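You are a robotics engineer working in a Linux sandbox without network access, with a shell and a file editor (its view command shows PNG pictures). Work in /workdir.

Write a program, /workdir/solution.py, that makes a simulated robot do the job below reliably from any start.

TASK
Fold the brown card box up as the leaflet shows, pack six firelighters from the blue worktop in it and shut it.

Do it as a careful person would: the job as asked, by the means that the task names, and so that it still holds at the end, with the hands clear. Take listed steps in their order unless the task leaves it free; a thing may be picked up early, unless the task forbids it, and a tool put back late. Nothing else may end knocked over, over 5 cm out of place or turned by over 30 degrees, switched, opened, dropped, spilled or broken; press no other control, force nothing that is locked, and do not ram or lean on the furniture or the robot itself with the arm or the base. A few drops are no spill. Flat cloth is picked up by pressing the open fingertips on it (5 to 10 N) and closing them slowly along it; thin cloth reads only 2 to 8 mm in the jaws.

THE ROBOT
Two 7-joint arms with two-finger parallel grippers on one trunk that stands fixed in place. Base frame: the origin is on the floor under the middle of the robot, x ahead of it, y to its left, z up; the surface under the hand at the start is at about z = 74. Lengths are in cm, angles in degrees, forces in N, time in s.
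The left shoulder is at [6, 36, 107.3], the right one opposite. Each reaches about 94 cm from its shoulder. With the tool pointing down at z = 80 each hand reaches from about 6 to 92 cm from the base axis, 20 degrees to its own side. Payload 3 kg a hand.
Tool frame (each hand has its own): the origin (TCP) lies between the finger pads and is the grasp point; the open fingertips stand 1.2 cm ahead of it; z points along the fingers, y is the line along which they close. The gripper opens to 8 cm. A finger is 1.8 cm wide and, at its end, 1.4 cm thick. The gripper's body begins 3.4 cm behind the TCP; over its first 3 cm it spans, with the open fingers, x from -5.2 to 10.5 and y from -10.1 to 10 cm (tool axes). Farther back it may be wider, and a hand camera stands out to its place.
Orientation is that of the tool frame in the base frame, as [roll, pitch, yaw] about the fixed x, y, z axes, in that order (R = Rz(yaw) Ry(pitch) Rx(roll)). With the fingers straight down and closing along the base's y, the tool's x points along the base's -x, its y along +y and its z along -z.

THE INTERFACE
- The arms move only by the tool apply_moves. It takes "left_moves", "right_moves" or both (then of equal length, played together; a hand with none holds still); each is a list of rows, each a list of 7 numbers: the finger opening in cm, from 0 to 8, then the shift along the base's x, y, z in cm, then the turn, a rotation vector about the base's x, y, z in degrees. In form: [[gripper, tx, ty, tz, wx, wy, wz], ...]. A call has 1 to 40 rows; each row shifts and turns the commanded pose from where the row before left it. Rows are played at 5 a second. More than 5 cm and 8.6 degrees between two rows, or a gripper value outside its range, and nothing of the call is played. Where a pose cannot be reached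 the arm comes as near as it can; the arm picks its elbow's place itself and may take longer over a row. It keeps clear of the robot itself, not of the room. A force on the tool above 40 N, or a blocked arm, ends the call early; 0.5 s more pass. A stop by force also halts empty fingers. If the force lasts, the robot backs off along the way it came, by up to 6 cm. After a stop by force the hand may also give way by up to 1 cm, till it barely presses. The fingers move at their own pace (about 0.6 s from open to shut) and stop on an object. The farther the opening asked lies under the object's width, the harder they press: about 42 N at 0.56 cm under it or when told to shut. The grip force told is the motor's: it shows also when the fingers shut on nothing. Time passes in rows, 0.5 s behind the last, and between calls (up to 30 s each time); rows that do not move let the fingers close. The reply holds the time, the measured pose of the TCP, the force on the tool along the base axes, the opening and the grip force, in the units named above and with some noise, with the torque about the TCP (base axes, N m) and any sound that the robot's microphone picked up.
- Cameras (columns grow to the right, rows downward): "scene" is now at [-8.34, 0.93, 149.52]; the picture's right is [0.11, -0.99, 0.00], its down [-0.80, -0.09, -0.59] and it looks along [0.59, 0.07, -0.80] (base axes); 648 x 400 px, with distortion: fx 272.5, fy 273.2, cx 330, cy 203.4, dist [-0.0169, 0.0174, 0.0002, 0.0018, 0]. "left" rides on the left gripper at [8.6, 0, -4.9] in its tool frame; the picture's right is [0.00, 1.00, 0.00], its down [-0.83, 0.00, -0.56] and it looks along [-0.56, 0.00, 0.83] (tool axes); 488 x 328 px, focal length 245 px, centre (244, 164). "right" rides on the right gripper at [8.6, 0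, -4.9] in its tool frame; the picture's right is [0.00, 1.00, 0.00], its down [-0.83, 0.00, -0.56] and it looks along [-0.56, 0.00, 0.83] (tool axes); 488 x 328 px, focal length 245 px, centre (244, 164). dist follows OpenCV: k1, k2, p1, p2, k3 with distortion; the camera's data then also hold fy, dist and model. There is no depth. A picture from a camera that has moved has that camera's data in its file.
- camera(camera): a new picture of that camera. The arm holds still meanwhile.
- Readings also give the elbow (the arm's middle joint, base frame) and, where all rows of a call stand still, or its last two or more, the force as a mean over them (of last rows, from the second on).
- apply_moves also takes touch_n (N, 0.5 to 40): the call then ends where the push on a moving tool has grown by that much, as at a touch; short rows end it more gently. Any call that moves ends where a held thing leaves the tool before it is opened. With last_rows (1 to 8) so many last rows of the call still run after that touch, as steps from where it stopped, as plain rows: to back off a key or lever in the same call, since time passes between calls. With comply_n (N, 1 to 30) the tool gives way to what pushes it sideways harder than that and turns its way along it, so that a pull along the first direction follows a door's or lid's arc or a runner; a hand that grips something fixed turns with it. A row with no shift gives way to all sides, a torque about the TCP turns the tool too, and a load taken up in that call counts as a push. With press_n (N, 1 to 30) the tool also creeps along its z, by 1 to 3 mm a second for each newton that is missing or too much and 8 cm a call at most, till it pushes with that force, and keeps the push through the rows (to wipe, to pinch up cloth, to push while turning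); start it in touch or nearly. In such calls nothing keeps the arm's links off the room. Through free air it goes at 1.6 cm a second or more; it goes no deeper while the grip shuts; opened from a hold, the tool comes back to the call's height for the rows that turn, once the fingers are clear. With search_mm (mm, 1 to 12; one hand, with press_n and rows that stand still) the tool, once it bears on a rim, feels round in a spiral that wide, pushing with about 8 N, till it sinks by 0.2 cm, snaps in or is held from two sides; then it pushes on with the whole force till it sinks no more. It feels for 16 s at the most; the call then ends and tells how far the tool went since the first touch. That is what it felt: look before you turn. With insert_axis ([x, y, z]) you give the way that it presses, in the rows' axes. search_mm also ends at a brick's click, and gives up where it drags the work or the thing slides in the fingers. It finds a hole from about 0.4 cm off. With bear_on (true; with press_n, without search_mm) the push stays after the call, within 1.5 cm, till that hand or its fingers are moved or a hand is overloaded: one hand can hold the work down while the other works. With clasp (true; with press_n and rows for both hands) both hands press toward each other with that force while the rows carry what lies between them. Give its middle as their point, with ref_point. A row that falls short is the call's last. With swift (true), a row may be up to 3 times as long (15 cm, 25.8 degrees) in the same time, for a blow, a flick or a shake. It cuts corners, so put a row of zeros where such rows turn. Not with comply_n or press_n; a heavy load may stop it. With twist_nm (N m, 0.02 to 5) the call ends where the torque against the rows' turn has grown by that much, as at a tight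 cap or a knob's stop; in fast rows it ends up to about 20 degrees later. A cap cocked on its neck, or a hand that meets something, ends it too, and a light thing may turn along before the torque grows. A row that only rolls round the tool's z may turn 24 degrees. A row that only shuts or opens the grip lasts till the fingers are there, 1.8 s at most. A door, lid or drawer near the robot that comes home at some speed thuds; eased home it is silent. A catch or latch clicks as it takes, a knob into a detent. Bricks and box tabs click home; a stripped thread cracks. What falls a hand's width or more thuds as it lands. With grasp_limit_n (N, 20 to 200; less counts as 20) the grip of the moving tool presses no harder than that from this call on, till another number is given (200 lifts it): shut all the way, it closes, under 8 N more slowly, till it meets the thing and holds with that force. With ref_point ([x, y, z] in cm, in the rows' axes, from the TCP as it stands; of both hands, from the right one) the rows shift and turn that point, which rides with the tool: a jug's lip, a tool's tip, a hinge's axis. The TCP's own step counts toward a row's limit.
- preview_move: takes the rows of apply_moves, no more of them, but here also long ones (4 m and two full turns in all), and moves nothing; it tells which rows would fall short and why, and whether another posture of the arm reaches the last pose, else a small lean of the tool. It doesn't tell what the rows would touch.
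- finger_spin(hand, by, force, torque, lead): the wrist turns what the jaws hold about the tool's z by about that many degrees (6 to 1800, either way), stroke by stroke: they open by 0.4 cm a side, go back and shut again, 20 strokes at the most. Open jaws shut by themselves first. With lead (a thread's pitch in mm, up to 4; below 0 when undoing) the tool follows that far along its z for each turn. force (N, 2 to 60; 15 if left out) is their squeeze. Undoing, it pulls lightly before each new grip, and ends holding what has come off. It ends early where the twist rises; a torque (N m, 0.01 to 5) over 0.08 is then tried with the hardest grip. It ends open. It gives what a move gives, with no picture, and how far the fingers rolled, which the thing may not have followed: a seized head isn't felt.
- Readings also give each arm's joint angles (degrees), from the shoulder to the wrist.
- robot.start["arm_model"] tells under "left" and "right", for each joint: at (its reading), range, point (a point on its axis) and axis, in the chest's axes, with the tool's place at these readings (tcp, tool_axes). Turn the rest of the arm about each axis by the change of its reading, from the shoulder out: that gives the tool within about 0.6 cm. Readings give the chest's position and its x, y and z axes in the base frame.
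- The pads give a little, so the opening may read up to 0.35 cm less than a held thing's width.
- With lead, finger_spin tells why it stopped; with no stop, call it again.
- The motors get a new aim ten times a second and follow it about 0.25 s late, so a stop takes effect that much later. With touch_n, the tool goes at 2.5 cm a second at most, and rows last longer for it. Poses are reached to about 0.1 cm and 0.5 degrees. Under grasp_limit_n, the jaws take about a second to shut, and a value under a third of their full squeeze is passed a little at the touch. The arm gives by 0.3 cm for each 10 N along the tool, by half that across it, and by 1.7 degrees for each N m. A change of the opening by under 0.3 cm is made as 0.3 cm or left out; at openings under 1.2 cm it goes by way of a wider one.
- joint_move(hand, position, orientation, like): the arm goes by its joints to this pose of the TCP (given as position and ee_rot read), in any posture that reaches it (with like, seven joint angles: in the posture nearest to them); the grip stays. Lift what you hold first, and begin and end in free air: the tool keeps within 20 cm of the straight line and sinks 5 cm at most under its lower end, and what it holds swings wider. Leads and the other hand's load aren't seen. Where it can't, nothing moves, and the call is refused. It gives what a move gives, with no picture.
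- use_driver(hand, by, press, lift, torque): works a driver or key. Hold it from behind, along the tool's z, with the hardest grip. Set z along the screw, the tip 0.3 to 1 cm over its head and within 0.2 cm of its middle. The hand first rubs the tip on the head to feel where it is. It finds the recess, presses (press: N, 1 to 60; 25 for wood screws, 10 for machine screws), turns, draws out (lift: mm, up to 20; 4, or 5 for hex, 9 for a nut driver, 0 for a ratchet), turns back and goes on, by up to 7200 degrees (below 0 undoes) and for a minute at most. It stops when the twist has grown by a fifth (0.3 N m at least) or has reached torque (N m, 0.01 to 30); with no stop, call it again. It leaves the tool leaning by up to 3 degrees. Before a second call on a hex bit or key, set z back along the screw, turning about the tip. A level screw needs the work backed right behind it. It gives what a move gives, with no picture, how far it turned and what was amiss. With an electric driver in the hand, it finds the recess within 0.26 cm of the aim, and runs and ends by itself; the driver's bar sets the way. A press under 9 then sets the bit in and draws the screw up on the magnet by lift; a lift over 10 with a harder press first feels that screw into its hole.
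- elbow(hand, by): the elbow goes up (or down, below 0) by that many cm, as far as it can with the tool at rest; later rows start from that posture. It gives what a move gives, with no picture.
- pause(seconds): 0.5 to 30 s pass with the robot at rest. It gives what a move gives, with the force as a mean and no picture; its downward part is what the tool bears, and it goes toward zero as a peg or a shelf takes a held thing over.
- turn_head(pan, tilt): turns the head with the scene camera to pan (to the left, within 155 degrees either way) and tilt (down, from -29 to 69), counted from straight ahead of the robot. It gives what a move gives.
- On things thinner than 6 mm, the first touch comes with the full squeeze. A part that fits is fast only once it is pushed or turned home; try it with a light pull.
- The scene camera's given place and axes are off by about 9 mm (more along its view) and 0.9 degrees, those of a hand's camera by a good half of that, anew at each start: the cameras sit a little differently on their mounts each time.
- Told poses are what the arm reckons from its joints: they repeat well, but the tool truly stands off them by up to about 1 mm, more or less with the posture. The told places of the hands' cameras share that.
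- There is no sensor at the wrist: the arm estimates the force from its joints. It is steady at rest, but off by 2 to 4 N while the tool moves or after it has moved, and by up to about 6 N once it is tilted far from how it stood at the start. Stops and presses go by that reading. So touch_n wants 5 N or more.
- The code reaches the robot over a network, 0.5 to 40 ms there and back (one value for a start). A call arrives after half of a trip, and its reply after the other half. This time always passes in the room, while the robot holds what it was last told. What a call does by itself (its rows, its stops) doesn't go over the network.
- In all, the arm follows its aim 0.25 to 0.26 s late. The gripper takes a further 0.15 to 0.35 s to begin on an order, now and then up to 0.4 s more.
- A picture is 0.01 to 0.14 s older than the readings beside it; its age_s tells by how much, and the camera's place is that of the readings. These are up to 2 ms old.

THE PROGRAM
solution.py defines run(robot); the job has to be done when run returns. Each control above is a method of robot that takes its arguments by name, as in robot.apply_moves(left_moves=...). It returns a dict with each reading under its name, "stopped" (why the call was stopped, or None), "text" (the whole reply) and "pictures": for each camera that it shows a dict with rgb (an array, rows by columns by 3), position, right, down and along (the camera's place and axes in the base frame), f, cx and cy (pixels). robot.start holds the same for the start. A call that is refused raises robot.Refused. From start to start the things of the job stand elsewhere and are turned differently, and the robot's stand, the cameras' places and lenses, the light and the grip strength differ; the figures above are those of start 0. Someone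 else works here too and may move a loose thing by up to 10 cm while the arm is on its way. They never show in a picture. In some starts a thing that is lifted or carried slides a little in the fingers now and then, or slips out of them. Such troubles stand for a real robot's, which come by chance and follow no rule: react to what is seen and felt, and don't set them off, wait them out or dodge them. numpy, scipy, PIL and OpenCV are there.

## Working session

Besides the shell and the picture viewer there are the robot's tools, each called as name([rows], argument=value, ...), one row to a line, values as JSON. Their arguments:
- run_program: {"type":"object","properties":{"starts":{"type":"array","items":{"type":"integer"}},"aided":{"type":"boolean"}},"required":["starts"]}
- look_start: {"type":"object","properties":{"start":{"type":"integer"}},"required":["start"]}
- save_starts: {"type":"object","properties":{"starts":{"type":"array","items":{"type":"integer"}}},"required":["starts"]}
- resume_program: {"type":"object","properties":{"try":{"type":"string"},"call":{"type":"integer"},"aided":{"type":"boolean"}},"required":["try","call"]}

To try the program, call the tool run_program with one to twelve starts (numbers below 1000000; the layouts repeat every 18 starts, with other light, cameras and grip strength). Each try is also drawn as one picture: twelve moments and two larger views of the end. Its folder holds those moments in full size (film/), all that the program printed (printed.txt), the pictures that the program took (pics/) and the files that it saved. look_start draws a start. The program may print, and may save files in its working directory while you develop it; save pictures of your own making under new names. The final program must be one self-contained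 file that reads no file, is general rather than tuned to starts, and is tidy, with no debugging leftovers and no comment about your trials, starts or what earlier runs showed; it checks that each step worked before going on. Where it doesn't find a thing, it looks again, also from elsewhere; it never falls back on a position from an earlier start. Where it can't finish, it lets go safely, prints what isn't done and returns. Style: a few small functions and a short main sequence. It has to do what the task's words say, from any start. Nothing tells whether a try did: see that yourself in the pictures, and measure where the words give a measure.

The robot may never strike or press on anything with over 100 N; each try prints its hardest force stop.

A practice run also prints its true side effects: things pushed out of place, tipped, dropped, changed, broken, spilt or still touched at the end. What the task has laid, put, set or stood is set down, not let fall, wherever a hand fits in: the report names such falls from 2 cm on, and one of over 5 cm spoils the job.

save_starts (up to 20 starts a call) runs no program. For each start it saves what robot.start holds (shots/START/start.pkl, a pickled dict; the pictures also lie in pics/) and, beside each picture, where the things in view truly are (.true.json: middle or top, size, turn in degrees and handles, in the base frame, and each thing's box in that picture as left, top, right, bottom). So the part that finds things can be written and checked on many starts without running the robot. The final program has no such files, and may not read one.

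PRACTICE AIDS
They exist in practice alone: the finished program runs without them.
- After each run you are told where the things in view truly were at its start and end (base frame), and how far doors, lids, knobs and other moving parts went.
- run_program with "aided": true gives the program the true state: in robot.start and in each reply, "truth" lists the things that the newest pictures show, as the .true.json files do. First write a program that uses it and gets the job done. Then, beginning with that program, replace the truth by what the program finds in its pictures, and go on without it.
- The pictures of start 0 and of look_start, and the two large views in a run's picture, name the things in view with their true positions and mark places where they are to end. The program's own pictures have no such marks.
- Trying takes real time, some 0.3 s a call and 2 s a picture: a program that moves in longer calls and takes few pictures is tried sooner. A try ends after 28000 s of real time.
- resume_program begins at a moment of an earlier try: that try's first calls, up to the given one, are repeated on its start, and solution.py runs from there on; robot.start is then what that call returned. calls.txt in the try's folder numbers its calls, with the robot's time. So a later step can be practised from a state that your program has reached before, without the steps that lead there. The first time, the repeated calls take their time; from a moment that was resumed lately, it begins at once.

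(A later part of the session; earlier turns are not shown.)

run_program(starts=[1,2,3,4,5,6], aided=true)

```text
start 1: the program ran to its end; ended at 44 s after 31 calls; force stops 0; side effects: none; picture: runs/061_start1/film.png
truly, at the start (base frame, cm): brown card box middle [46.3, -0.4, 74.1], turned -125.0 degrees; firelighter middle [37.2, 35.0, 75.3], turned -6.0 degrees; brown card box inside top [46.5, -0.5, 74.3], turned -125.0 degrees; firelighter middle [37.4, 24.2, 75.3], turned -78.0 degrees; firelighter middle [58.5, -30.3, 75.3], turned 84.0 degrees; firelighter middle [50.2, -28.5, 75.3], turned 168.0 degrees; firelighter middle [32.3, -26.0, 75.3], turned 84.0 degrees; firelighter middle [45.2, 28.1, 75.3], turned 3.0 degrees; brown card box right lid wing middle [55.3, -19.0, 74.1], turned to 0.0 degrees (shut 90.0, open 0.0); brown card box right back ear middle [47.4, -14.6, 74.1], turned to 0.0 degrees (shut 90.0, open 0.0); brown card box left front ear middle [45.0, 14.0, 74.1], turned to 0.0 degrees (shut 90.0, open 0.0); brown card box left side middle [52.7, 8.8, 74.1], turned to 0.0 degrees (shut 90.0, open 0.0); brown card box lid middle [60.9, -10.5, 74.1], turned to 0.0 degrees (shut 90.0, open 0.0); brown card box lid flap middle [67.6, -15.1, 74.1], turned to 0.0 degrees (shut 90.0, open 0.0); brown card box left back ear middle [60.1, 3.6, 74.1], turned to 0.0 degrees (shut 90.0, open 0.0); brown card box back wall middle [53.8, -5.6, 74.1], turned to -0.0 degrees (shut 90.0, open 0.0)
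truly, at the end (base frame, cm): brown card box middle [46.3, -0.4, 74.1], turned -125.0 degrees; firelighter middle [37.2, 35.0, 75.3], turned -6.0 degrees; brown card box inside top [46.5, -0.5, 74.3], turned -125.0 degrees; firelighter middle [37.4, 24.2, 75.3], turned -78.0 degrees; firelighter middle [58.5, -30.3, 75.3], turned 84.0 degrees; firelighter middle [50.2, -28.5, 75.3], turned 168.0 degrees; firelighter middle [32.3, -26.0, 75.3], turned 84.0 degrees; firelighter middle [45.2, 28.1, 75.3], turned 3.0 degrees; brown card box right lid wing middle [55.3, -19.0, 74.1], turned to 0.0 degrees (shut 90.0, open 0.0); brown card box right back ear middle [47.4, -14.6, 74.1], turned to 0.0 degrees (shut 90.0, open 0.0); brown card box left front ear middle [45.0, 14.0, 74.1], turned to 0.0 degrees (shut 90.0, open 0.0); brown card box lid flap middle [67.6, -15.1, 74.1], turned to 0.0 degrees (shut 90.0, open 0.0); brown card box lid middle [60.9, -10.5, 74.1], turned to 0.0 degrees (shut 90.0, open 0.0); brown card box left side middle [52.7, 8.8, 74.1], turned to 0.0 degrees (shut 90.0, open 0.0); brown card box right side middle [40.0, -9.5, 74.1], turned to 0.0 degrees (shut 90.0, open 0.0); brown card box back wall middle [53.8, -5.6, 74.1], turned to -0.0 degrees (shut 90.0, open 0.0)
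truly, parts that move: brown card box right lid wing turns from 90 (shut) to 0 (open) degrees: 0 at the start, 0 to 0 on the way, 0 at the end; brown card box right back ear turns from 90 (shut) to 0 (open) degrees: 0 at the start, 0 to 0 on the way, 0 at the end; brown card box left front ear turns from 90 (shut) to 0 (open) degrees: 0 at the start, 0 to 0 on the way, 0 at the end; brown card box left side turns from 90 (shut) to 0 (open) degrees: 0 at the start, 0 to 0 on the way, 0 at the end; brown card box lid turns from 90 (shut) to 0 (open) degrees: 0 at the start, 0 to 0 on the way, 0 at the end; brown card box lid flap turns from 90 (shut) to 0 (open) degrees: 0 at the start, 0 to 0 on the way, 0 at the end; brown card box left back ear turns from 90 (shut) to 0 (open) degrees: 0 at the start, 0 to 0 on the way, 0 at the end; brown card box back wall turns from 90 (shut) to 0 (open) degrees: -0 at the start, -0 to -0 on the way, -0 at the end
Stopped: not all six firelighters are in sight. Not done: clear a space; fold up the sides; fold in the ears; roll the front wall into its slots; fold the lid's wings and flap; raise the back wall; pack the firelighters; shut the lid

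start 2: the program ran to its end; ended at 924 s after 495 calls; force stops 2, the hardest at 40 N; side effects: none; picture: runs/061_start2/film.png
truly, at the start (base frame, cm): brown card box middle [60.9, 5.2, 74.1], turned -72.0 degrees; firelighter middle [51.8, 25.0, 75.3], turned -93.0 degrees; brown card box inside top [61.1, 5.3, 74.3], turned -72.0 degrees; firelighter middle [68.0, 23.0, 75.3], turned 10.0 degrees; firelighter middle [51.7, -29.8, 75.3], turned 122.0 degrees; firelighter middle [76.9, -24.0, 75.3], turned 140.0 degrees; firelighter middle [54.6, -19.5, 75.3], turned 68.0 degrees; firelighter middle [62.2, 30.8, 75.3], turned -58.0 degrees; brown card box left side middle [57.4, 15.8, 74.1], turned to 0.0 degrees (shut 90.0, open 0.0); brown card box left front ear middle [48.7, 12.9, 74.1], turned to 0.0 degrees (shut 90.0, open 0.0); brown card box left back ear middle [66.0, 18.6, 74.1], turned to 0.0 degrees (shut 90.0, open 0.0); brown card box right front ear middle [55.6, -8.2, 74.1], turned to 0.0 degrees (shut 90.0, open 0.0); brown card box left lid wing middle [74.8, 20.5, 74.1], turned to 0.0 degrees (shut 90.0, open 0.0); brown card box right side middle [64.4, -5.3, 74.1], turned to 0.0 degrees (shut 90.0, open 0.0); brown card box front wall middle [52.3, 2.4, 74.1], turned to -0.0 degrees (shut 90.0, open 0.0); brown card box back wall middle [69.6, 8.1, 74.1], turned to -0.0 degrees (shut 90.0, open 0.0)
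truly, at the end (base frame, cm): brown card box middle [62.2, -0.1, 74.2], turned -90.0 degrees; firelighter middle [50.4, -44.1, 75.3], turned 68.0 degrees; brown card box inside top [62.3, -0.1, 74.3], turned -90.0 degrees; firelighter middle [50.5, 44.0, 75.3], turned 10.0 degrees; firelighter middle [58.4, -44.0, 75.3], turned 140.0 degrees; firelighter middle [58.5, 44.1, 75.3], turned -94.0 degrees; firelighter middle [66.3, -43.9, 75.3], turned 123.0 degrees; firelighter middle [66.5, 44.1, 75.3], turned -58.0 degrees; brown card box right side middle [62.2, -9.3, 76.1], turned to 88.3 degrees (shut 90.0, open 0.0); brown card box left side middle [62.2, 9.1, 76.1], turned to 88.0 degrees (shut 90.0, open 0.0); brown card box right front ear middle [55.0, -6.9, 76.2], turned to 82.3 degrees (shut 90.0, open 0.0); brown card box left front ear middle [55.0, 6.7, 76.2], turned to 82.1 degrees (shut 90.0, open 0.0); brown card box right back ear middle [69.3, -7.1, 76.2], turned to 80.9 degrees (shut 90.0, open 0.0); brown card box left back ear middle [69.3, 6.9, 76.2], turned to 81.9 degrees (shut 90.0, open 0.0)
truly, parts that move: brown card box left side turns from 90 (shut) to 0 (open) degrees: 0 at the start, 0 to 148.2 on the way, 88 at the end; brown card box left front ear turns from 90 (shut) to 0 (open) degrees: 0 at the start, -27.8 to 140.1 on the way, 82.1 at the end; brown card box left back ear turns from 90 (shut) to 0 (open) degrees: 0 at the start, -28.2 to 140.2 on the way, 81.9 at the end; brown card box right front ear turns from 90 (shut) to 0 (open) degrees: 0 at the start, -29.3 to 140.5 on the way, 82.3 at the end; brown card box left lid wing turns from 90 (shut) to 0 (open) degrees: 0 at the start, -0.1 to 0.5 on the way, 0.5 at the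 end; brown card box right side turns from 90 (shut) to 0 (open) degrees: 0 at the start, 0 to 148.6 on the way, 88.3 at the end; brown card box front wall turns from 90 (shut) to 0 (open) degrees: -0 at the start, -0.4 to 63.7 on the way, 20 at the end; brown card box back wall turns from 90 (shut) to 0 (open) degrees: -0 at the start, -1.3 to 0.9 on the way, -0.3 at the end
moving the box: stopped in row 22 (right hand): the force on the tool passed its limit at 40 N (the readings are from after the stop); the commanded pose is now the measured one
moving the box: stopped in row 9 (right hand): the force on the tool passed its limit at 40 N (the readings are from after the stop); the commanded pose is now the measured one
rolling the inner wall: the fingers missed their hold
rolling the inner wall: the fingers missed their hold
rolling the inner wall: a hand could not get to its place
Stopped: rolling the inner wall did not succeed. Not done: roll the front wall into its slots; fold the lid's wings and flap; raise the back wall; pack the firelighters; shut the lid

start 3: the program ran to its end; ended at 930 s after 490 calls; force stops 0; side effects: none; picture: runs/061_start3/film.png
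truly, at the start (base frame, cm): brown card box middle [49.4, -4.7, 74.1], turned 70.0 degrees; firelighter middle [49.4, 20.2, 75.3], turned -69.0 degrees; brown card box inside top [49.2, -4.6, 74.3], turned 70.0 degrees; firelighter middle [66.7, 19.2, 75.3], turned 3.0 degrees; firelighter middle [67.5, -15.4, 75.3], turned 150.0 degrees; firelighter middle [40.8, -25.5, 75.3], turned 81.0 degrees; firelighter middle [38.8, -34.0, 75.3], turned 102.0 degrees; firelighter middle [60.4, 31.1, 75.3], turned -47.0 degrees; brown card box left front ear middle [54.3, -18.3, 74.1], turned to 0.0 degrees (shut 90.0, open 0.0); brown card box left side middle [45.6, -15.2, 74.1], turned to 0.0 degrees (shut 90.0, open 0.0); brown card box right back ear middle [44.6, 8.8, 74.1], turned to 0.0 degrees (shut 90.0, open 0.0); brown card box right side middle [53.1, 5.8, 74.1], turned to 0.0 degrees (shut 90.0, open 0.0); brown card box front wall middle [58.0, -7.8, 74.1], turned to -0.0 degrees (shut 90.0, open 0.0); brown card box wall top middle [60.1, -8.6, 74.1], turned to -0.0 degrees (shut 90.0, open 0.0); brown card box inner wall middle [62.2, -9.3, 74.1], turned to 0.0 degrees (shut 90.0, open 0.0); brown card box right lid wing middle [35.9, 10.9, 74.1], turned to 0.0 degrees (shut 90.0, open 0.0)
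truly, at the end (base frame, cm): brown card box middle [50.6, 0.6, 74.2], turned -87.0 degrees; firelighter middle [40.1, -44.0, 75.3], turned 151.0 degrees; brown card box inside top [50.7, 0.6, 74.3], turned -87.0 degrees; firelighter middle [40.0, 44.1, 75.3], turned 2.0 degrees; firelighter middle [48.1, 44.0, 75.3], turned -69.0 degrees; firelighter middle [55.8, -44.0, 75.3], turned 80.0 degrees; firelighter middle [55.9, 44.0, 75.3], turned -47.0 degrees; firelighter middle [63.9, -44.0, 75.3], turned 103.0 degrees; brown card box left side middle [50.0, 9.8, 76.1], turned to 86.9 degrees (shut 90.0, open 0.0); brown card box right side middle [51.1, -8.7, 76.1], turned to 86.6 degrees (shut 90.0, open 0.0); brown card box left back ear middle [57.3, 8.0, 76.2], turned to 80.8 degrees (shut 90.0, open 0.0); brown card box left lid wing middle [67.9, 11.7, 74.2], turned to 0.5 degrees (shut 90.0, open 0.0); brown card box left front ear middle [43.0, 7.0, 76.2], turned to 82.2 degrees (shut 90.0, open 0.0); brown card box right front ear middle [43.8, -6.7, 76.2], turned to 81.8 degrees (shut 90.0, open 0.0); brown card box right back ear middle [58.1, -6.1, 76.2], turned to 81.3 degrees (shut 90.0, open 0.0); brown card box right lid wing middle [69.1, -8.5, 74.2], turned to 0.4 degrees (shut 90.0, open 0.0)
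truly, parts that move: brown card box left front ear turns from 90 (shut) to 0 (open) degrees: 0 at the start, -30.3 to 140.6 on the way, 82.2 at the end; brown card box left side turns from 90 (shut) to 0 (open) degrees: 0 at the start, 0 to 148.9 on the way, 86.9 at the end; brown card box right back ear turns from 90 (shut) to 0 (open) degrees: 0 at the start, -31 to 139 on the way, 81.3 at the end; brown card box right side turns from 90 (shut) to 0 (open) degrees: 0 at the start, 0 to 148.8 on the way, 86.6 at the end; brown card box front wall turns from 90 (shut) to 0 (open) degrees: -0 at the start, -0.2 to 60.1 on the way, 19.1 at the end; brown card box wall top turns from 90 (shut) to 0 (open) degrees: -0 at the start, -0.1 to 93.7 on the way, 50 at the end; brown card box inner wall turns from 90 (shut) to 0 (open) degrees: 0 at the start, 0 to 54.7 on the way, 28 at the end; brown card box right lid wing turns from 90 (shut) to 0 (open) degrees: 0 at the start, 0 to 0.4 on the way, 0.4 at the end
rolling the inner wall: the fingers missed their hold
rolling the inner wall: the fingers missed their hold
rolling the inner wall: the fingers missed their hold
Stopped: rolling the inner wall did not succeed. Not done: roll the front wall into its slots; fold the lid's wings and flap; raise the back wall; pack the firelighters; shut the lid

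start 4: the program ran to its end; ended at 34 s after 21 calls; force stops 0; side effects: none; picture: runs/061_start4/film.png
truly, at the start (base frame, cm): brown card box middle [50.7, 4.7, 74.1], turned -70.0 degrees; firelighter middle [46.5, 28.1, 75.3], turned -120.0 degrees; brown card box inside top [50.9, 4.8, 74.3], turned -70.0 degrees; firelighter middle [65.4, 29.5, 75.3], turned -4.0 degrees; firelighter middle [41.3, -16.6, 75.3], turned 78.0 degrees; firelighter middle [55.2, -16.5, 75.3], turned 135.0 degrees; firelighter middle [45.9, 43.0, 75.3], turned -59.0 degrees; firelighter middle [48.2, -24.5, 75.3], turned 71.0 degrees; brown card box right side middle [54.6, -5.7, 74.1], turned to 0.0 degrees (shut 90.0, open 0.0); brown card box right back ear middle [63.1, -2.6, 74.1], turned to 0.0 degrees (shut 90.0, open 0.0); brown card box right front ear middle [45.9, -8.9, 74.1], turned to 0.0 degrees (shut 90.0, open 0.0); brown card box left lid wing middle [64.1, 20.4, 74.1], turned to 0.0 degrees (shut 90.0, open 0.0); brown card box left back ear middle [55.4, 18.2, 74.1], turned to 0.0 degrees (shut 90.0, open 0.0); brown card box right lid wing middle [71.1, 1.4, 74.1], turned to 0.0 degrees (shut 90.0, open 0.0); brown card box back wall middle [59.3, 7.9, 74.1], turned to -0.0 degrees (shut 90.0, open 0.0); brown card box left side middle [46.9, 15.1, 74.1], turned to 0.0 degrees (shut 90.0, open 0.0)
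truly, at the end (base frame, cm): brown card box middle [50.7, 4.7, 74.1], turned -70.0 degrees; firelighter middle [46.5, 28.1, 75.3], turned -120.0 degrees; brown card box inside top [50.9, 4.8, 74.3], turned -70.0 degrees; firelighter middle [65.4, 29.5, 75.3], turned -4.0 degrees; firelighter middle [41.3, -16.6, 75.3], turned 78.0 degrees; firelighter middle [55.2, -16.5, 75.3], turned 135.0 degrees; firelighter middle [45.9, 43.0, 75.3], turned -59.0 degrees; firelighter middle [48.2, -24.5, 75.3], turned 71.0 degrees; brown card box left back ear middle [55.4, 18.2, 74.1], turned to 0.0 degrees (shut 90.0, open 0.0); brown card box left lid wing middle [64.1, 20.4, 74.1], turned to 0.0 degrees (shut 90.0, open 0.0); brown card box left side middle [46.9, 15.1, 74.1], turned to 0.0 degrees (shut 90.0, open 0.0); brown card box left front ear middle [38.2, 11.9, 74.1], turned to 0.0 degrees (shut 90.0, open 0.0); brown card box right front ear middle [45.9, -8.9, 74.1], turned to 0.0 degrees (shut 90.0, open 0.0); brown card box back wall middle [59.3, 7.9, 74.1], turned to -0.0 degrees (shut 90.0, open 0.0); brown card box lid middle [67.4, 10.8, 74.1], turned to 0.0 degrees (shut 90.0, open 0.0); brown card box right side middle [54.6, -5.7, 74.1], turned to 0.0 degrees (shut 90.0, open 0.0)
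truly, parts that move: brown card box right side turns from 90 (shut) to 0 (open) degrees: 0 at the start, 0 to 0 on the way, 0 at the end; brown card box right back ear turns from 90 (shut) to 0 (open) degrees: 0 at the start, 0 to 0 on the way, 0 at the end; brown card box right front ear turns from 90 (shut) to 0 (open) degrees: 0 at the start, 0 to 0 on the way, 0 at the end; brown card box left lid wing turns from 90 (shut) to 0 (open) degrees: 0 at the start, 0 to 0 on the way, 0 at the end; brown card box left back ear turns from 90 (shut) to 0 (open) degrees: 0 at the start, 0 to 0 on the way, 0 at the end; brown card box right lid wing turns from 90 (shut) to 0 (open) degrees: 0 at the start, 0 to 0 on the way, 0 at the end; brown card box back wall turns from 90 (shut) to 0 (open) degrees: -0 at the start, -0 to -0 on the way, -0 at the end; brown card box left side turns from 90 (shut) to 0 (open) degrees: 0 at the start, 0 to 0 on the way, 0 at the end
Stopped: a hand could not get to its place. Not done: find the blank; clear a space; fold up the sides; fold in the ears; roll the front wall into its slots; fold the lid's wings and flap; raise the back wall; pack the firelighters; shut the lid

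start 5: the program ran to its end; ended at 36 s after 22 calls; force stops 0; side effects: none; picture: runs/061_start5/film.png
truly, at the start (base frame, cm): brown card box middle [49.6, 12.4, 74.1], turned -109.0 degrees; firelighter middle [54.6, 40.4, 75.3], turned -25.0 degrees; brown card box inside top [49.7, 12.3, 74.3], turned -109.0 degrees; firelighter middle [43.0, -6.9, 75.3], turned 58.0 degrees; firelighter middle [63.8, 30.2, 75.3], turned 50.0 degrees; firelighter middle [42.1, 31.7, 75.3], turned -68.0 degrees; firelighter middle [58.3, -9.6, 75.3], turned 127.0 degrees; firelighter middle [49.3, -25.4, 75.3], turned 105.0 degrees; brown card box left front ear middle [44.5, 25.9, 74.1], turned to 0.0 degrees (shut 90.0, open 0.0); brown card box left side middle [53.2, 22.9, 74.1], turned to 0.0 degrees (shut 90.0, open 0.0); brown card box front wall middle [40.9, 15.4, 74.1], turned to -0.0 degrees (shut 90.0, open 0.0); brown card box wall top middle [38.8, 16.1, 74.1], turned to -0.0 degrees (shut 90.0, open 0.0); brown card box inner wall middle [36.7, 16.9, 74.1], turned to 0.0 degrees (shut 90.0, open 0.0); brown card box right back ear middle [54.5, -1.0, 74.1], turned to 0.0 degrees (shut 90.0, open 0.0); brown card box left back ear middle [61.7, 19.9, 74.1], turned to 0.0 degrees (shut 90.0, open 0.0); brown card box right side middle [45.9, 1.9, 74.1], turned to 0.0 degrees (shut 90.0, open 0.0)
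truly, at the end (base frame, cm): brown card box middle [49.6, 12.4, 74.1], turned -109.0 degrees; firelighter middle [54.6, 40.4, 75.3], turned -25.0 degrees; brown card box inside top [49.7, 12.3, 74.3], turned -109.0 degrees; firelighter middle [43.0, -6.9, 75.3], turned 58.0 degrees; firelighter middle [63.8, 30.2, 75.3], turned 50.0 degrees; firelighter middle [42.1, 31.7, 75.3], turned -68.0 degrees; firelighter middle [58.3, -9.6, 75.3], turned 127.0 degrees; firelighter middle [49.3, -25.4, 75.3], turned 105.0 degrees; brown card box left front ear middle [44.5, 25.9, 74.1], turned to 0.0 degrees (shut 90.0, open 0.0); brown card box left side middle [53.2, 22.9, 74.1], turned to 0.0 degrees (shut 90.0, open 0.0); brown card box left back ear middle [61.7, 19.9, 74.1], turned to 0.0 degrees (shut 90.0, open 0.0); brown card box front wall middle [40.9, 15.4, 74.1], turned to -0.0 degrees (shut 90.0, open 0.0); brown card box wall top middle [38.8, 16.1, 74.1], turned to -0.0 degrees (shut 90.0, open 0.0); brown card box inner wall middle [36.7, 16.9, 74.1], turned to 0.0 degrees (shut 90.0, open 0.0); brown card box left lid wing middle [69.9, 16.1, 74.1], turned to 0.0 degrees (shut 90.0, open 0.0); brown card box back wall middle [58.2, 9.4, 74.1], turned to -0.0 degrees (shut 90.0, open 0.0)
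truly, parts that move: brown card box left front ear turns from 90 (shut) to 0 (open) degrees: 0 at the start, 0 to 0 on the way, 0 at the end; brown card box left side turns from 90 (shut) to 0 (open) degrees: 0 at the start, 0 to 0 on the way, 0 at the end; brown card box front wall turns from 90 (shut) to 0 (open) degrees: -0 at the start, -0 to -0 on the way, -0 at the end; brown card box wall top turns from 90 (shut) to 0 (open) degrees: -0 at the start, -0 to -0 on the way, -0 at the end; brown card box inner wall turns from 90 (shut) to 0 (open) degrees: 0 at the start, 0 to 0 on the way, 0 at the end; brown card box right back ear turns from 90 (shut) to 0 (open) degrees: 0 at the start, 0 to 0 on the way, 0 at the end; brown card box left back ear turns from 90 (shut) to 0 (open) degrees: 0 at the start, 0 to 0 on the way, 0 at the end; brown card box right side turns from 90 (shut) to 0 (open) degrees: 0 at the start, 0 to 0 on the way, 0 at the end
Stopped: a hand could not get to its place. Not done: find the blank; clear a space; fold up the sides; fold in the ears; roll the front wall into its slots; fold the lid's wings and flap; raise the back wall; pack the firelighters; shut the lid

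start 6: the program ran to its end; ended at 923 s after 481 calls; force stops 1, the hardest at 40 N; side effects: none; picture: runs/061_start6/film.png
truly, at the start (base frame, cm): brown card box middle [53.0, -2.3, 74.1], turned -71.0 degrees; firelighter middle [63.0, 18.0, 75.3], turned 10.0 degrees; brown card box inside top [53.1, -2.2, 74.3], turned -71.0 degrees; firelighter middle [50.6, 16.1, 75.3], turned -88.0 degrees; firelighter middle [63.6, 24.9, 75.3], turned -76.0 degrees; firelighter middle [75.6, -21.0, 75.3], turned 178.0 degrees; firelighter middle [50.5, -23.9, 75.3], turned 73.0 degrees; firelighter middle [44.3, -31.2, 75.3], turned 84.0 degrees; brown card box left side middle [49.3, 8.2, 74.1], turned to 0.0 degrees (shut 90.0, open 0.0); brown card box left back ear middle [57.8, 11.2, 74.1], turned to 0.0 degrees (shut 90.0, open 0.0); brown card box right front ear middle [48.0, -15.8, 74.1], turned to 0.0 degrees (shut 90.0, open 0.0); brown card box right side middle [56.7, -12.8, 74.1], turned to 0.0 degrees (shut 90.0, open 0.0); brown card box left front ear middle [40.6, 5.1, 74.1], turned to 0.0 degrees (shut 90.0, open 0.0); brown card box left lid wing middle [66.5, 13.3, 74.1], turned to 0.0 degrees (shut 90.0, open 0.0); brown card box back wall middle [61.6, 0.7, 74.1], turned to -0.0 degrees (shut 90.0, open 0.0); brown card box front wall middle [44.4, -5.3, 74.1], turned to -0.0 degrees (shut 90.0, open 0.0)
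truly, at the end (base frame, cm): brown card box middle [57.1, 0.3, 74.2], turned -88.0 degrees; firelighter middle [45.4, 44.0, 75.3], turned -88.0 degrees; brown card box inside top [57.2, 0.3, 74.3], turned -88.0 degrees; firelighter middle [53.3, 44.0, 75.3], turned -34.0 degrees; firelighter middle [45.4, -44.0, 75.3], turned 179.0 degrees; firelighter middle [61.1, -44.1, 75.3], turned 76.0 degrees; firelighter middle [61.2, 44.1, 75.3], turned -77.0 degrees; firelighter middle [69.2, -43.9, 75.3], turned 83.0 degrees; brown card box left side middle [56.7, 9.5, 76.1], turned to 87.6 degrees (shut 90.0, open 0.0); brown card box right side middle [57.4, -9.0, 76.1], turned to 87.2 degrees (shut 90.0, open 0.0); brown card box left front ear middle [49.7, 6.9, 76.2], turned to 82.1 degrees (shut 90.0, open 0.0); brown card box right front ear middle [50.1, -6.8, 76.2], turned to 80.9 degrees (shut 90.0, open 0.0); brown card box left back ear middle [63.9, 7.5, 76.2], turned to 82.0 degrees (shut 90.0, open 0.0); brown card box right back ear middle [64.4, -6.5, 76.2], turned to 82.4 degrees (shut 90.0, open 0.0)
truly, parts that move: brown card box left side turns from 90 (shut) to 0 (open) degrees: 0 at the start, 0 to 147.8 on the way, 87.6 at the end; brown card box left back ear turns from 90 (shut) to 0 (open) degrees: 0 at the start, -27.8 to 140.2 on the way, 82 at the end; brown card box right front ear turns from 90 (shut) to 0 (open) degrees: 0 at the start, -25.9 to 138.1 on the way, 80.9 at the end; brown card box right side turns from 90 (shut) to 0 (open) degrees: 0 at the start, 0 to 147.1 on the way, 87.2 at the end; brown card box left front ear turns from 90 (shut) to 0 (open) degrees: 0 at the start, -27.7 to 140.1 on the way, 82.1 at the end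; brown card box left lid wing turns from 90 (shut) to 0 (open) degrees: 0 at the start, 0 to 0.6 on the way, 0.5 at the end; brown card box back wall turns from 90 (shut) to 0 (open) degrees: -0 at the start, -0.9 to 1 on the way, -0.1 at the end; brown card box front wall turns from 90 (shut) to 0 (open) degrees: -0 at the start, -0.6 to 61.3 on the way, 23.6 at the end
moving the box: stopped in row 9 (right hand): the force on the tool passed its limit at 40 N (the readings are from after the stop); the commanded pose is now the measured one
rolling the inner wall: the fingers missed their hold
rolling the inner wall: the fingers missed their hold
Stopped: the box could not be made out. Not done: roll the front wall into its slots; fold the lid's wings and flap; raise the back wall; pack the firelighters; shut the lid
```

```bash
cd /workdir; for s in 1 4 5; do echo == $s; grep -v '^   \.' runs/061_start$s/log.txt | cut -c1-220 | head -20; done; echo == 3; grep -v '^   \.' runs/061_start3/log.txt | cut -c1-200
```

```text
== 1
STEP 0 find the blank 0
END 23 t=36 [ 46.3  -0.4 -34.8] err [0.03 0.03 0.24] 
edge 25.30000000000092 {'scene': array([-0.22, -0.45,  1.69,  0.56, -0.93, -0.04]), 'left': array([ 0.37,  0.01,  0.03, -0.16,  0.05, -0.47]), 'right': array([ 0.33, -0.23,  0.47, -0.56, -0.05, -0.48])}
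STEP 1 clear a space 23
PRINT 29 Stopped: not all six firelighters are in sight. Not done: clear a space; fold up the sides; fold in the ears; roll the front wall into its slots; fold the lid's wings and flap; raise the back wall; pack the fire
== 4
STEP 0 find the blank 0
  TEXT 17 ['travel:198', 'survey:532'] right hand out of reach, approached as far as the arm can: row 8 (row 8: the arm is stretched; short by 0.9 cm and 4.0 degrees)
  TEXT 18 ['travel:198', 'survey:532'] right hand out of reach, approached as far as the arm can: row 1 (row 1: the arm is stretched; short by 0.9 cm and 4.0 degrees)
PRINT 18 Stopped: a hand could not get to its place. Not done: find the blank; clear a space; fold up the sides; fold in the ears; roll the front wall into its slots; fold the lid's wings and flap; raise the back wall; p
  TEXT 19 ['let_go:243', 'run:1115'] right hand out of reach, approached as far as the arm can: row 5 (row 5: the arm is stretched; short by 1.2 cm and 0.0 degrees)
== 5
STEP 0 find the blank 0
  TEXT 19 ['travel:198', 'survey:532'] right hand out of reach, approached as far as the arm can: row 7 (row 7: the arm is stretched; short by 0.6 cm and 3.0 degrees)
  TEXT 20 ['travel:198', 'survey:532'] right hand out of reach, approached as far as the arm can: row 1 (row 1: the arm is stretched; short by 1.1 cm and 5.0 degrees)
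PRINT 20 Stopped: a hand could not get to its place. Not done: find the blank; clear a space; fold up the sides; fold in the ears; roll the front wall into its slots; fold the lid's wings and flap; raise the back wall; p
  TEXT 21 ['let_go:243', 'run:1115'] right hand out of reach, approached as far as the arm can: row 5 (row 5: the arm is stretched; short by 1.1 cm and 0.0 degrees)
== 3
STEP 0 find the blank 0
END 25 t=35 [ 49.4  -4.6 161. ] err [0.05 0.13 1.01] 
edge 29.750000000000668 {'scene': array([ 1.6 , -0.11,  1.76, -0.03,  0.2 , -1.16]), 'left': array([-0.15, -0.03,  0.38,  0.15, -0.  , -0.7 ]), 'right': array([ 0.14,  0.01,  0.11,  0.11,  0.48, -0.71
STEP 1 clear a space 25
  TEXT 35 ['deliver:995', 'park:1022'] stopped in row 7 (right hand): the force on the tool changed by as much as was asked; the commanded pose now lies on the row's line, as far along as the tool got
LOOK 108 t=177 [ 49.4  -4.5 161. ] err [0.04 0.15 0.97] 
END 108 t=177 [ 49.4  -4.5 161. ] err [0.04 0.15 0.97] 
STEP 2 fold up the sides 108
DO moving the box 108
LOOK 123 t=209 [41.1 -0.6 97. ] err [-0.01  0.    1.02] 
DO moving the box 123
LOOK 135 t=227 [40.3 -0.1 91.4] err [0.03 0.   0.4 ] 
DO raising the left side 135
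LOOK 154 t=274 [39.9 -0.1 91.9] err [ 0.11 -0.03  0.88] Ls:68/68
DO moving the box 154
LOOK 168 t=304 [  54.7    0.2 -178.1] err [0.15 0.11 0.85] Ls:68/68
DO moving the box 168
LOOK 181 t=328 [ 39.9  -0.1 -89.6] err [-0.1   0.1   0.36] Ls:70/68
DO raising the right side 181
LOOK 200 t=375 [ 39.4  -0.  -89.1] err [-0.01  0.07  0.95] Ls:70/68 Rs:70/68 Rfe:-3/0
DO moving the box 200
LOOK 214 t=400 [ 44.9   6.2 -89.5] err [-0.06  0.06  0.51] Ls:70/68 Rs:70/68
DO squaring the left side 214
LOOK 237 t=439 [ 44.9   6.1 -89.3] err [-0.12  0.04  0.66] Ls:90/88 Lfe:-14/-13 Lbe:-14/-14 Rs:70/68
DO squaring the right side 237
LOOK 259 t=478 [ 44.9   6.2 -89.4] err [-0.06  0.06  0.6 ] Ls:89/88 Lfe:-14/-13 Lbe:-14/-14 Rs:90/88 Rfe:-15/-13 Rbe:-15/-14
END 259 t=478 [ 44.9   6.2 -89.4] err [-0.06  0.06  0.6 ] Ls:89/88 Lfe:-14/-13 Lbe:-14/-14 Rs:90/88 Rfe:-15/-13 Rbe:-15/-14
STEP 3 fold in the ears 259
DO folding the left front ear 259
LOOK 279 t=521 [ 45.    6.3 -89.2] err [-0.1   0.07  0.82] Ls:89/88 Lfe:82/82 Lbe:-14/-14 Rs:90/88 Rfe:-15/-13 Rbe:-15/-14
DO folding the right front ear 279
LOOK 299 t=565 [ 44.8   6.4 -88.5] err [-0.01  0.12  0.47] Ls:90/88 Lfe:82/82 Lbe:-14/-14 Rs:90/88 Rfe:82/82 Rbe:-15/-14
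DO folding the left back ear 299
LOOK 319 t=610 [ 44.8   6.5 -88.4] err [-0.11  0.06  0.59] Ls:90/88 Lfe:82/82 Lbe:83/81 Rs:90/88 Rfe:82/82 Rbe:-15/-14
DO folding the right back ear 319
LOOK 339 t=656 [ 44.7   6.5 -88.9] err [-0.13  0.08  1.06] Ls:90/88 Lfe:82/82 Lbe:83/81 Rs:90/88 Rfe:82/82 Rbe:82/82
END 339 t=656 [ 44.7   6.5 -88.9] err [-0.13  0.08  1.06] Ls:90/88 Lfe:82/82 Lbe:83/81 Rs:90/88 Rfe:82/82 Rbe:82/82
STEP 4 roll the front wall into its slots 339
DO moving the box 339
LOOK 353 t=681 [42.4 -0.   0.9] err [-0.1  -0.01  0.89] Ls:90/88 Lfe:82/82 Lbe:83/81 Rs:90/88 Rfe:82/82 Rbe:82/82
DO lifting the front wall 353
LOOK 378 t=732 [42.2 -0.   2.2] err [-0.02 -0.04  1.19] front:25/26 inner:32/30 Ls:90/88 Lfe:82/82 Lbe:83/81 Rs:90/86 Rfe:82/82 Rbe:82/81
DO breaking the wall's top 378
LOOK 394 t=766 [42.4  0.2  3. ] err [ 0.05 -0.02  1.02] front:27/26 top:30/36 inner:26/23 Ls:90/88 Lfe:82/82 Lbe:83/81 Rs:90/86 Rfe:82/82 Rbe:82/81
DO rolling the inner wall 394
  TEXT 402 ['roll_front:853', 'act:1190'] right hand out of reach, approached as far as the arm can: row 18 (row 18: the arm would meet the other arm; short by 0.4 cm and 0.0 degrees)
  TEXT 403 ['roll_front:856', 'act:1190'] right hand out of reach, approached as far as the arm can: row 1 (row 1: the arm would meet the other arm; short by 0.5 cm and 0.0 degrees)
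PRINT 417 rolling the inner wall: the fingers missed their hold
LOOK 425 t=818 [46.3  0.3  3.2] err [0.   0.03 1.15] front:24/23 top:43/47 inner:34/30 Ls:90/88 Lfe:82/82 Lbe:83/81 Rs:90/88 Rfe:82/82 Rbe:82/81
DO rolling the inner wall 425
  TEXT 433 ['roll_front:853', 'act:1190'] right hand out of reach, approached as far as the arm can: row 14 (row 14: the arm would meet the other arm; short by 0.4 cm and 0.0 degrees)
  TEXT 434 ['roll_front:856', 'act:1190'] right hand out of reach, approached as far as the arm can: row 1 (row 1: the arm would meet the other arm; short by 0.5 cm and 0.0 degrees)
PRINT 448 rolling the inner wall: the fingers missed their hold
LOOK 456 t=872 [48.9  0.4  3.3] err [0.01 0.01 1.34] front:21/21 top:68/53 inner:12/30 Ls:90/88 Lfe:82/82 Lbe:83/81 Rs:91/88 Rfe:82/82 Rbe:82/81
DO rolling the inner wall 456
  TEXT 464 ['roll_front:853', 'act:1190'] right hand out of reach, approached as far as the arm can: row 14 (row 14: the arm would meet the other arm; short by 0.4 cm and 0.0 degrees)
  TEXT 465 ['roll_front:856', 'act:1190'] right hand out of reach, approached as far as the arm can: row 1 (row 1: the arm would meet the other arm; short by 0.3 cm and 0.0 degrees)
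PRINT 479 rolling the inner wall: the fingers missed their hold
LOOK 488 t=926 [50.6  0.6  4.2] err [-0.01 -0.03  1.19] front:18/19 top:64/50 inner:13/28 Ls:90/87 Lfe:82/82 Lbe:83/81 Rs:91/87 Rfe:82/82 Rbe:82/81
PRINT 488 Stopped: rolling the inner wall did not succeed. Not done: roll the front wall into its slots; fold the lid's wings and flap; raise the back wall; pack the firelighters; shut the lid
```

```bash
cd /workdir; awk '/DO lifting/,/PRINT 417/' runs/061_start3/log.txt | cut -c1-170; echo; grep -A14 'DO moving the box' runs/061_start2/log.txt | head -64 | cut -c1-170
```

```text
DO lifting the front wall 353
   . 356 scoop:703 r g5.30 F[-1  0  2] [42.5  0.  74.2  0. ] 
   . 357 scoop:704 r g5.30 F[ 0 -2  5] [42.5  0.  74.2  0. ] 
   . 358 scoop:705 r g3.09 F[-5 -2 18] [43.1  0.1 74.2  0. ] inner:9
   . 359 scoop:709 r g0.32 F[1 0 2] [42.3  0.2 74.1  1. ] inner:46 top:14 front:6
   . 360 pinch:221 r g0.24 F[0 0 2] [42.2  0.2 74.2  1. ] inner:50
   . 362 lift_front:802 l g4.51 F[-1  1  1] [42.1  0.3 74.2  1. ] inner:54 top:11
   . 363 pinch:221 l g0.27 F[0 5 5] [42.1  0.2 74.2  1. ] 
   . 364 lift_front:804 l g0.27 F[-2  4 12] [42.1  0.1 74.2  0. ] 
   . 365 lift_front:810 r g0.22 F[-3 -2  0] [42.2  0.  74.4  1. ] inner:45 top:8 front:49 Lfe:87 Rs:86
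   . 366 lift_front:811 l g0.27 F[0 3 5] r g0.22 F[-3 -2  1] [42.2  0.  74.4  1. ] 
   . 367 lift_front:812 r g0.22 F[ 2 -1  2] [42.1  0.1 74.3  0. ] inner:48 front:33 Lfe:85
   . 368 lift_front:813 r g3.03 F[ 0 -1  2] [42.2  0.  74.3  1. ] inner:32 top:2
   . 369 lift_front:814 r g3.03 F[0 0 1] [42.2  0.  74.2  1. ] Lfe:82 inner:30 front:26
   . 370 lift_front:815 l g4.52 F[-1  1  1] [42.2  0.  74.2  1. ] 
   . 371 lift_front:816 l g4.52 F[-1  1  0] [42.2  0.  74.2  1. ] 
LOOK 378 t=732 [42.2 -0.   2.2] err [-0.02 -0.04  1.19] front:25/26 inner:32/30 Ls:90/88 Lfe:82/82 Lbe:83/81 Rs:90/86 Rfe:82/82 Rbe:82/81
DO breaking the wall's top 378
   . 381 break_top:828 r g3.21 F[ 0 -1  1] [42.2  0.  74.2  1. ] 
   . 382 pinch:221 r g0.37 F[ 0 -2  4] [42.4  0.2 74.2  2. ] inner:34 top:12
   . 383 break_top:830 r g0.34 F[0 1 4] [42.5  0.2 74.2  2. ] inner:31 top:64 front:27
   . 384 break_top:832 l g8.01 F[ 1 -1  0] r g0.34 F[0 1 4] [42.5  0.2 74.2  2. ] 
   . 385 break_top:833 r g0.29 F[-1  0  3] [42.5  0.2 74.2  2. ] inner:20 top:46 front:25
   . 386 break_top:834 r g2.99 F[ 0 -1  1] [42.4  0.2 74.2  2. ] inner:23 top:36
   . 387 break_top:835 r g2.99 F[0 1 0] [42.4  0.2 74.2  2. ] 
LOOK 394 t=766 [42.4  0.2  3. ] err [ 0.05 -0.02  1.02] front:27/26 top:30/36 inner:26/23 Ls:90/88 Lfe:82/82 Lbe:83/81 Rs:90/86 Rfe:82/82 Rbe:82/81
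DO rolling the inner wall 394
   . 397 hold_down:687 l g0.00 F[-1  1  1] [42.4  0.2 74.2  2. ] 
   . 398 press:227 l g0.00 F[-1  1  6] [42.5  0.2 74.2  2. ] 
   . 399 press:230 l g0.00 F[-6  4 20] [42.5  0.2 74.2  2. ] 
   . 401 roll_front:852 r g2.77 F[-1  0  2] [42.6  0.1 74.2  2. ] 
  TEXT 402 ['roll_front:853', 'act:1190'] right hand out of reach, approached as far as the arm can: row 18 (row 18: the arm would meet the other arm; short by 0.4 cm and
   . 402 roll_front:853 r g2.74 F[-3 -1  2] [42.6  0.1 74.3  2. ] inner:39 top:53 front:60 Rfe:84 Lfe:85
  TEXT 403 ['roll_front:856', 'act:1190'] right hand out of reach, approached as far as the arm can: row 1 (row 1: the arm would meet the other arm; short by 0.5 cm and 0
   . 403 roll_front:856 r g2.75 F[-3 -1  2] [42.6  0.1 74.3  2. ] 
   . 404 roll_front:856 r g2.75 F[-2 -1  5] [42.6  0.1 74.2  2. ] inner:42 top:56 front:58
   . 405 roll_front:856 r g2.75 F[-1 -1  4] [42.6  0.1 74.2  2. ] inner:46 top:61 front:52 Rfe:83
   . 406 roll_front:857 l g0.00 F[-2  1 -2] [44.5  0.2 74.2  2. ] top:58 front:32 Lfe:82
   . 407 roll_front:857 l g0.00 F[-2 -1  2] [44.5  0.2 74.2  2. ] 
   . 408 roll_front:858 r g2.74 F[-4 -1 12] [44.8  0.3 74.2  2. ] inner:53 top:80 front:23 Rfe:90 Lfe:90
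   . 409 roll_front:859 l g0.00 F[-2  0  1] r g2.74 F[-4 -1 11] [44.8  0.3 74.2  2. ] 
   . 410 roll_front:863 r g2.24 F[-1  1  6] [44.8  0.2 74.2  2. ] inner:51 top:84 front:15 Rfe:84 Lfe:84
   . 411 roll_front:863 r g1.73 F[-2 -1  5] [44.8  0.3 74.2  2. ] inner:47 top:78 front:13 Rfe:82 Lfe:82
   . 412 roll_front:863 r g1.33 F[-1  0  4] [44.8  0.3 74.2  2. ] inner:43 top:71 front:15
   . 413 roll_front:863 r g1.33 F[-1 -1  5] [44.8  0.3 74.8  2. ] inner:46 top:78 front:12
   . 414 roll_front:863 r g0.09 F[-1  0  3] [45.5  0.3 74.2  2. ] inner:31 top:52 front:19
   . 415 roll_front:863 r g0.09 F[-1 -1  3] [45.7  0.3 74.2  2. ] top:49 front:22
   . 416 roll_front:863 r g0.07 F[0 0 3] [45.8  0.3 74.2  2. ] top:52 front:19
   . 417 pinch:221 r g0.07 F[0 1 2] [45.8  0.3 74.2  2. ] 
PRINT 417 rolling the inner wall: the fingers missed their hold

DO moving the box 106
   . 109 drag:633 l g0.00 F[0 1 0] r g0.00 F[-2  0  2] [60.9  5.2 74.1 18. ] 
   . 110 drag:634 l g0.00 F[0 2 6] r g0.00 F[-3 -2  6] [61.   5.2 74.2 18. ] 
  TEXT 111 ['drag:636', 'carry:666'] stopped in row 22 (right hand): the force on the tool passed its limit at 40 N (the readings are from after the stop); the commanded 
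   . 111 drag:636 l g0.00 F[1 0 3] r g0.00 F[-4  0  2] [54.8 -1.6 74.2 30. ] 
PRINT 111 moving the box: stopped in row 22 (right hand): the force on the tool passed its limit at 40 N (the readings are from after the stop); the commanded pose is now
   . 112 let_go:243 l g1.01 F[-1 -1  1] r g1.01 F[-1  1  0] [54.9 -1.6 74.2 30. ] 
LOOK 119 t=204 [54.9 -1.6 30.1] err [-0.05 -0.03  0.09] 
DO moving the box 119
   . 122 drag:633 l g0.00 F[0 0 2] r g0.00 F[-2 -1  2] [54.9 -1.6 74.2 30. ] 
   . 123 drag:634 l g0.00 F[-2  1  7] r g0.00 F[-4 -2  9] [54.9 -1.6 74.2 30. ] 
  TEXT 124 ['drag:636', 'carry:666'] stopped in row 9 (right hand): the force on the tool passed its limit at 40 N (the readings are from after the stop); the commanded p
   . 124 drag:636 l g0.00 F[ 0 -1  2] r g0.00 F[-3  0 -1] [54.4 -3.4 74.2 38. ] 
PRINT 124 moving the box: stopped in row 9 (right hand): the force on the tool passed its limit at 40 N (the readings are from after the stop); the commanded pose is now 
   . 125 let_go:243 l g1.01 F[ 1  1 -1] r g1.01 F[-1 -2  0] [54.4 -3.5 74.2 38. ] 
LOOK 133 t=224 [54.4 -3.5 37.7] err [ 0.01  0.   -0.35] 
DO moving the box 133
   . 136 drag:633 l g0.00 F[0 0 1] r g0.05 F[-2  0  2] [54.4 -3.5 74.2 38. ] 
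   . 137 drag:634 l g0.00 F[1 1 7] r g0.05 F[-4  0  6] [54.4 -3.5 74.1 38. ] 
   . 138 drag:636 l g0.00 F[4 0 5] r g0.05 F[-1 -1 10] [50.6 -0.7 74.2 81. ] 
   . 139 drag:637 l g0.00 F[0 1 0] r g0.05 F[ 0 -1  2] [50.6 -0.7 74.2 81. ] 
LOOK 147 t=251 [50.6 -0.8 80.7] err [-0.   -0.06 -0.26] 
DO moving the box 147
   . 150 drag:633 l g0.00 F[0 1 2] r g0.00 F[-2  0  1] [50.6 -0.7 74.2 81. ] 
   . 151 drag:634 l g0.00 F[-1  1  8] r g0.00 F[-3  0  6] [50.6 -0.7 74.2 81. ] 
   . 152 drag:636 l g0.00 F[1 0 6] r g0.00 F[-3 -5  7] [50.5  0.  74.1 89. ] 
   . 153 drag:637 l g0.00 F[0 1 1] r g0.00 F[ 0 -1  2] [50.5  0.  74.1 89. ] 
LOOK 159 t=268 [50.6 -0.  88.9] err [ 0.05 -0.04 -0.15] 
DO raising the left side 159
   . 162 scoop:703 r g5.30 F[-1  1  1] [50.5  0.  74.1 89. ] 
   . 163 scoop:704 r g5.30 F[-2 -1  7] [50.5  0.  74.1 89. ] 
   . 164 scoop:705 r g3.12 F[-6 -1 17] [51.1  0.1 74.1 89. ] Ls:8
   . 165 scoop:709 r g0.29 F[0 1 2] [50.2  0.  74.4 89. ] Ls:66
   . 166 pinch:221 r g0.24 F[0 1 2] [50.2  0.  74.4 89. ] 
   . 167 curl:719 r g0.24 F[-3 -2  1] [50.1  0.1 74.4 89. ] Ls:117
   . 168 curl:720 l g7.94 F[0 0 0] r g0.24 F[-3 -2  1] [50.1  0.1 74.4 89. ] 
   . 169 curl:721 r g0.24 F[-1  1  1] [50.1  0.  74.3 89. ] Ls:75
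--
DO moving the box 178
   . 181 steer:650 l g4.06 F[-2  1  2] [50.1  0.  74.2 89. ] 
   . 182 pinch:221 l g0.29 F[0 0 1] [50.2  0.  74.2 89. ] 
   . 183 steer:652 l g0.29 F[ 0 -1  1] [53.2  0.  74.2  0. ] 
   . 184 steer:653 l g3.00 F[0 2 1] [53.2  0.  74.2  0. ] 
   . 185 steer:654 l g3.00 F[ 0  0 -1] [53.2  0.  74.2  0. ] 
LOOK 192 t=342 [53.2  0.  -0.7] err [ 0.01  0.02 -0.69] Ls:69/68
DO moving the box 192
   . 195 steer:650 l g4.01 F[0 2 2] [53.2  0.  74.2  0. ] 
   . 196 pinch:221 l g0.29 F[0 1 2] [53.2  0.1 74.2 -1. ] 
   . 197 steer:652 l g0.29 F[ 0  2 -3] [ 50.4   0.   74.2 -90. ] 
   . 198 steer:653 l g3.00 F[ 0  1 -2] [ 50.4   0.   74.2 -90. ] 
   . 199 steer:654 l g3.00 F[ 1  1 -1] [ 50.4   0.   74.2 -90. ] 
LOOK 205 t=367 [ 50.4   0.  -90. ] err [ 0.03  0.04 -0.05] Ls:69/68
DO raising the right side 205
   . 208 scoop:703 r g5.40 F[-3  2  2] [ 50.4   0.   74.2 -90. ] 
   . 209 scoop:704 r g5.40 F[-3  0  4] [ 50.4   0.   74.1 -90. ] 
   . 210 scoop:705 r g2.98 F[-6 -1 15] [ 50.9   0.   74.1 270. ] Rs:9
   . 211 scoop:709 r g0.29 F[-2  2  3] [ 50.   -0.1  74.4 270. ] Rs:66
   . 212 pinch:221 r g0.24 F[-2  1  4] [ 50.   -0.1  74.4 270. ] 
   . 213 curl:719 r g0.24 F[-2 -1  2] [ 49.9   0.   74.4 -90. ] Rs:117
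   . 214 curl:720 l g7.99 F[0 1 0] r g0.24 F[-2 -1  2] [ 49.9   0.   74.4 -90. ] 
--
DO moving the box 224
   . 227 steer:650 r g4.01 F[-1  1  3] [ 49.9  -0.1  74.2 270. ] 
   . 228 pinch:221 r g0.29 F[0 1 3] [ 50.   -0.2  74.2 270. ] 
```

```bash
cd /workdir; cat dev/e24.py; grep -n "def " dev/c_ops.py
```

```text
def break_top(b,h='right',a=26):
    B=box(b); K=Crease(B,'inner wall',h); K.o=B(0,0,0)
    def G(a,th,r,g):
        q=joints(a,0,0)[0]+(r+TIP)*np.array([-cos(th),sin(th)])
        return K.pose(-q[0],q[1],th-90,[0,0,0],g)
    hover(b,**{h:G(a,66,7,3.2)}); b.go(step=1.5,**{h:[G(a,66,0.15,3.2)]}); log('  at',st(b,h,B))
    b.grip(h,0,3,grasp_limit_n=200); log('  clamp',st(b,h,B))
    for S in (((a,80),(a,92)),((a+2,105),(a+4,118))):
        b.move(step=0.4,turn=4,**{h:[G(*x,0.15,0) for x in S]}); log('  ',S[-1],st(b,h,B))
    b.take(b.robot.pause(seconds=6))
    b.move(step=0.4,turn=4,**{h:[G(a+2,90,0.15,0)]}); log('  back',st(b,h,B))
    b.grip(h,3); b.go(**{h:[G(a+2,90,6,3)]}); log('  off',st(b,h,B))
def roll(b,h='right'):
    B=box(b); o=OTHER[h]; v=0
    a0=np.array([b.A[n] for n in ('front wall','wall top','inner wall')])
    hold(b,o,B,20,0,B.yaw+90*SIGN[o],0.6)
    R=hand(B.yaw+90*SIGN[h]); w=2.8; r=2.6
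    P=lambda u,z,g=w:(B(u,v,z+TIP),R,g)
    lead=lambda q:P(q[0]-FINGER-w/2,q[1])
    trail=lambda q:P(q[0]-w/2,q[1])
    q=chain(*a0,r)-[1.5,0]
    b.go(**{h:[lead(q+[0,4])]}); b.go(step=2,**{h:[lead(q)]})
    b.move(step=0.5,**{h:[lead(chain(*s,r)) for s in np.linspace(a0,[89,62,25],6)]}); log('  up',st(b,h,B))
    for s in ([90,72,35],[90,80,45],[90,85,55]):
        b.move(step=0.5,**{h:[trail(chain(*s,r-FINGER+0.4))]}); log('  ',s,st(b,h,B))
    J=lambda w,z,g=None:P(-7.31+w/2,z,w if g is None else g)
    b.go(**{o:[(b.pose(o)[0]+[0,0,8],b.pose(o)[1])]}); log('  free',st(b,h,B))
    until(b,step=0.3,**{h:[J(2.8,1.2)]}); log('  deep',st(b,h,B)); b.take(b.robot.pause(seconds=6))
    for w_,z,g in ((2.2,1.3,None),(1.7,1.7,None),(1.3,2.0,None),(1.3,1.4,None),(0.95,1.6,0),(0.95,1.2,0),(0.95,0.8,0)):
        until(b,step=0.1,**{h:[J(w_,z,g)]},opt=dict(grasp_limit_n=20)); log('  ',w_,z,st(b,h,B))
    b.grip(h,0,3,grasp_limit_n=200); log('  hard',st(b,h,B))
    b.grip(h,4); log('  open',st(b,h,B)); b.shift(h,[0,0,8],step=3); log('  up',st(b,h,B))
def run(robot):
    b=Bot(robot); b.edge=22.6; b.cam('scene'); b.handle=((0,-9.15),90); b.mute=['back ear']
    break_top(b); roll(b)
    rest(b,*HANDS); peek(b); b.cam('scene')
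4:def hand(d): return rz(d-180)*DOWN
5:def home(h): return hand(90*SIGN[h])
6:def rest(b,*hs):
11:def carry(b,h,src,dst,R,R2,z2=0):
16:def park(b):
23:def stroke(b,B,way,press=0.4):
30:    def W(c,a,z,h):
43:def twist(h,p,az):
46:def split(R):
50:def hover(b,**goals):
60:def steer(b,B,way,handle):
67:    def cost(h,f):
77:def place(b,c,yaw):
87:def hold(b,h,B,u,v,az,press=0.5):
90:def ear(b,h,B,end,side,th0,th1,lean=2,r=3.3):
92:    def P(th,g,s=3.0):
100:def crease_over(b,h,k,th0,th1,r,touch=None):
112:def sides_over(b):
119:def ears(b):
126:def present(b,name,over):
131:    def __init__(s,B,name,h):
135:    def pose(s,y,z,phi,off,g):
138:    def grasp(s,th,r,g,dz=0): return s.pose(r*cos(th),0.15+dz+r*sin(th),th-90,[0,0,0],g)
139:def scoop(b,h,k,lean=19,lap=1.5):
150:def curl(b,h,k,th1):
156:def front_up(b,h='right'):
163:    def G(a,th,s,g):
171:def raise_flap(b,name,goal,h='right'):
177:def chain(a,b_,c,r):
181:def roll(b,h='right'):
199:def peek(b,h='right',u=-4):
201:def until(b,n=6,**kw):
204:def bear(b,h,N,n=5):
208:def joints(a,b_,c):
212:def lidpt(w,l,s,d=0):
216:def pusher(B,w,l,s,lean,off=0,az=180):
220:def back_up(b,h='right'):
224:    def G(w,d,g):
238:def pack(b):
```

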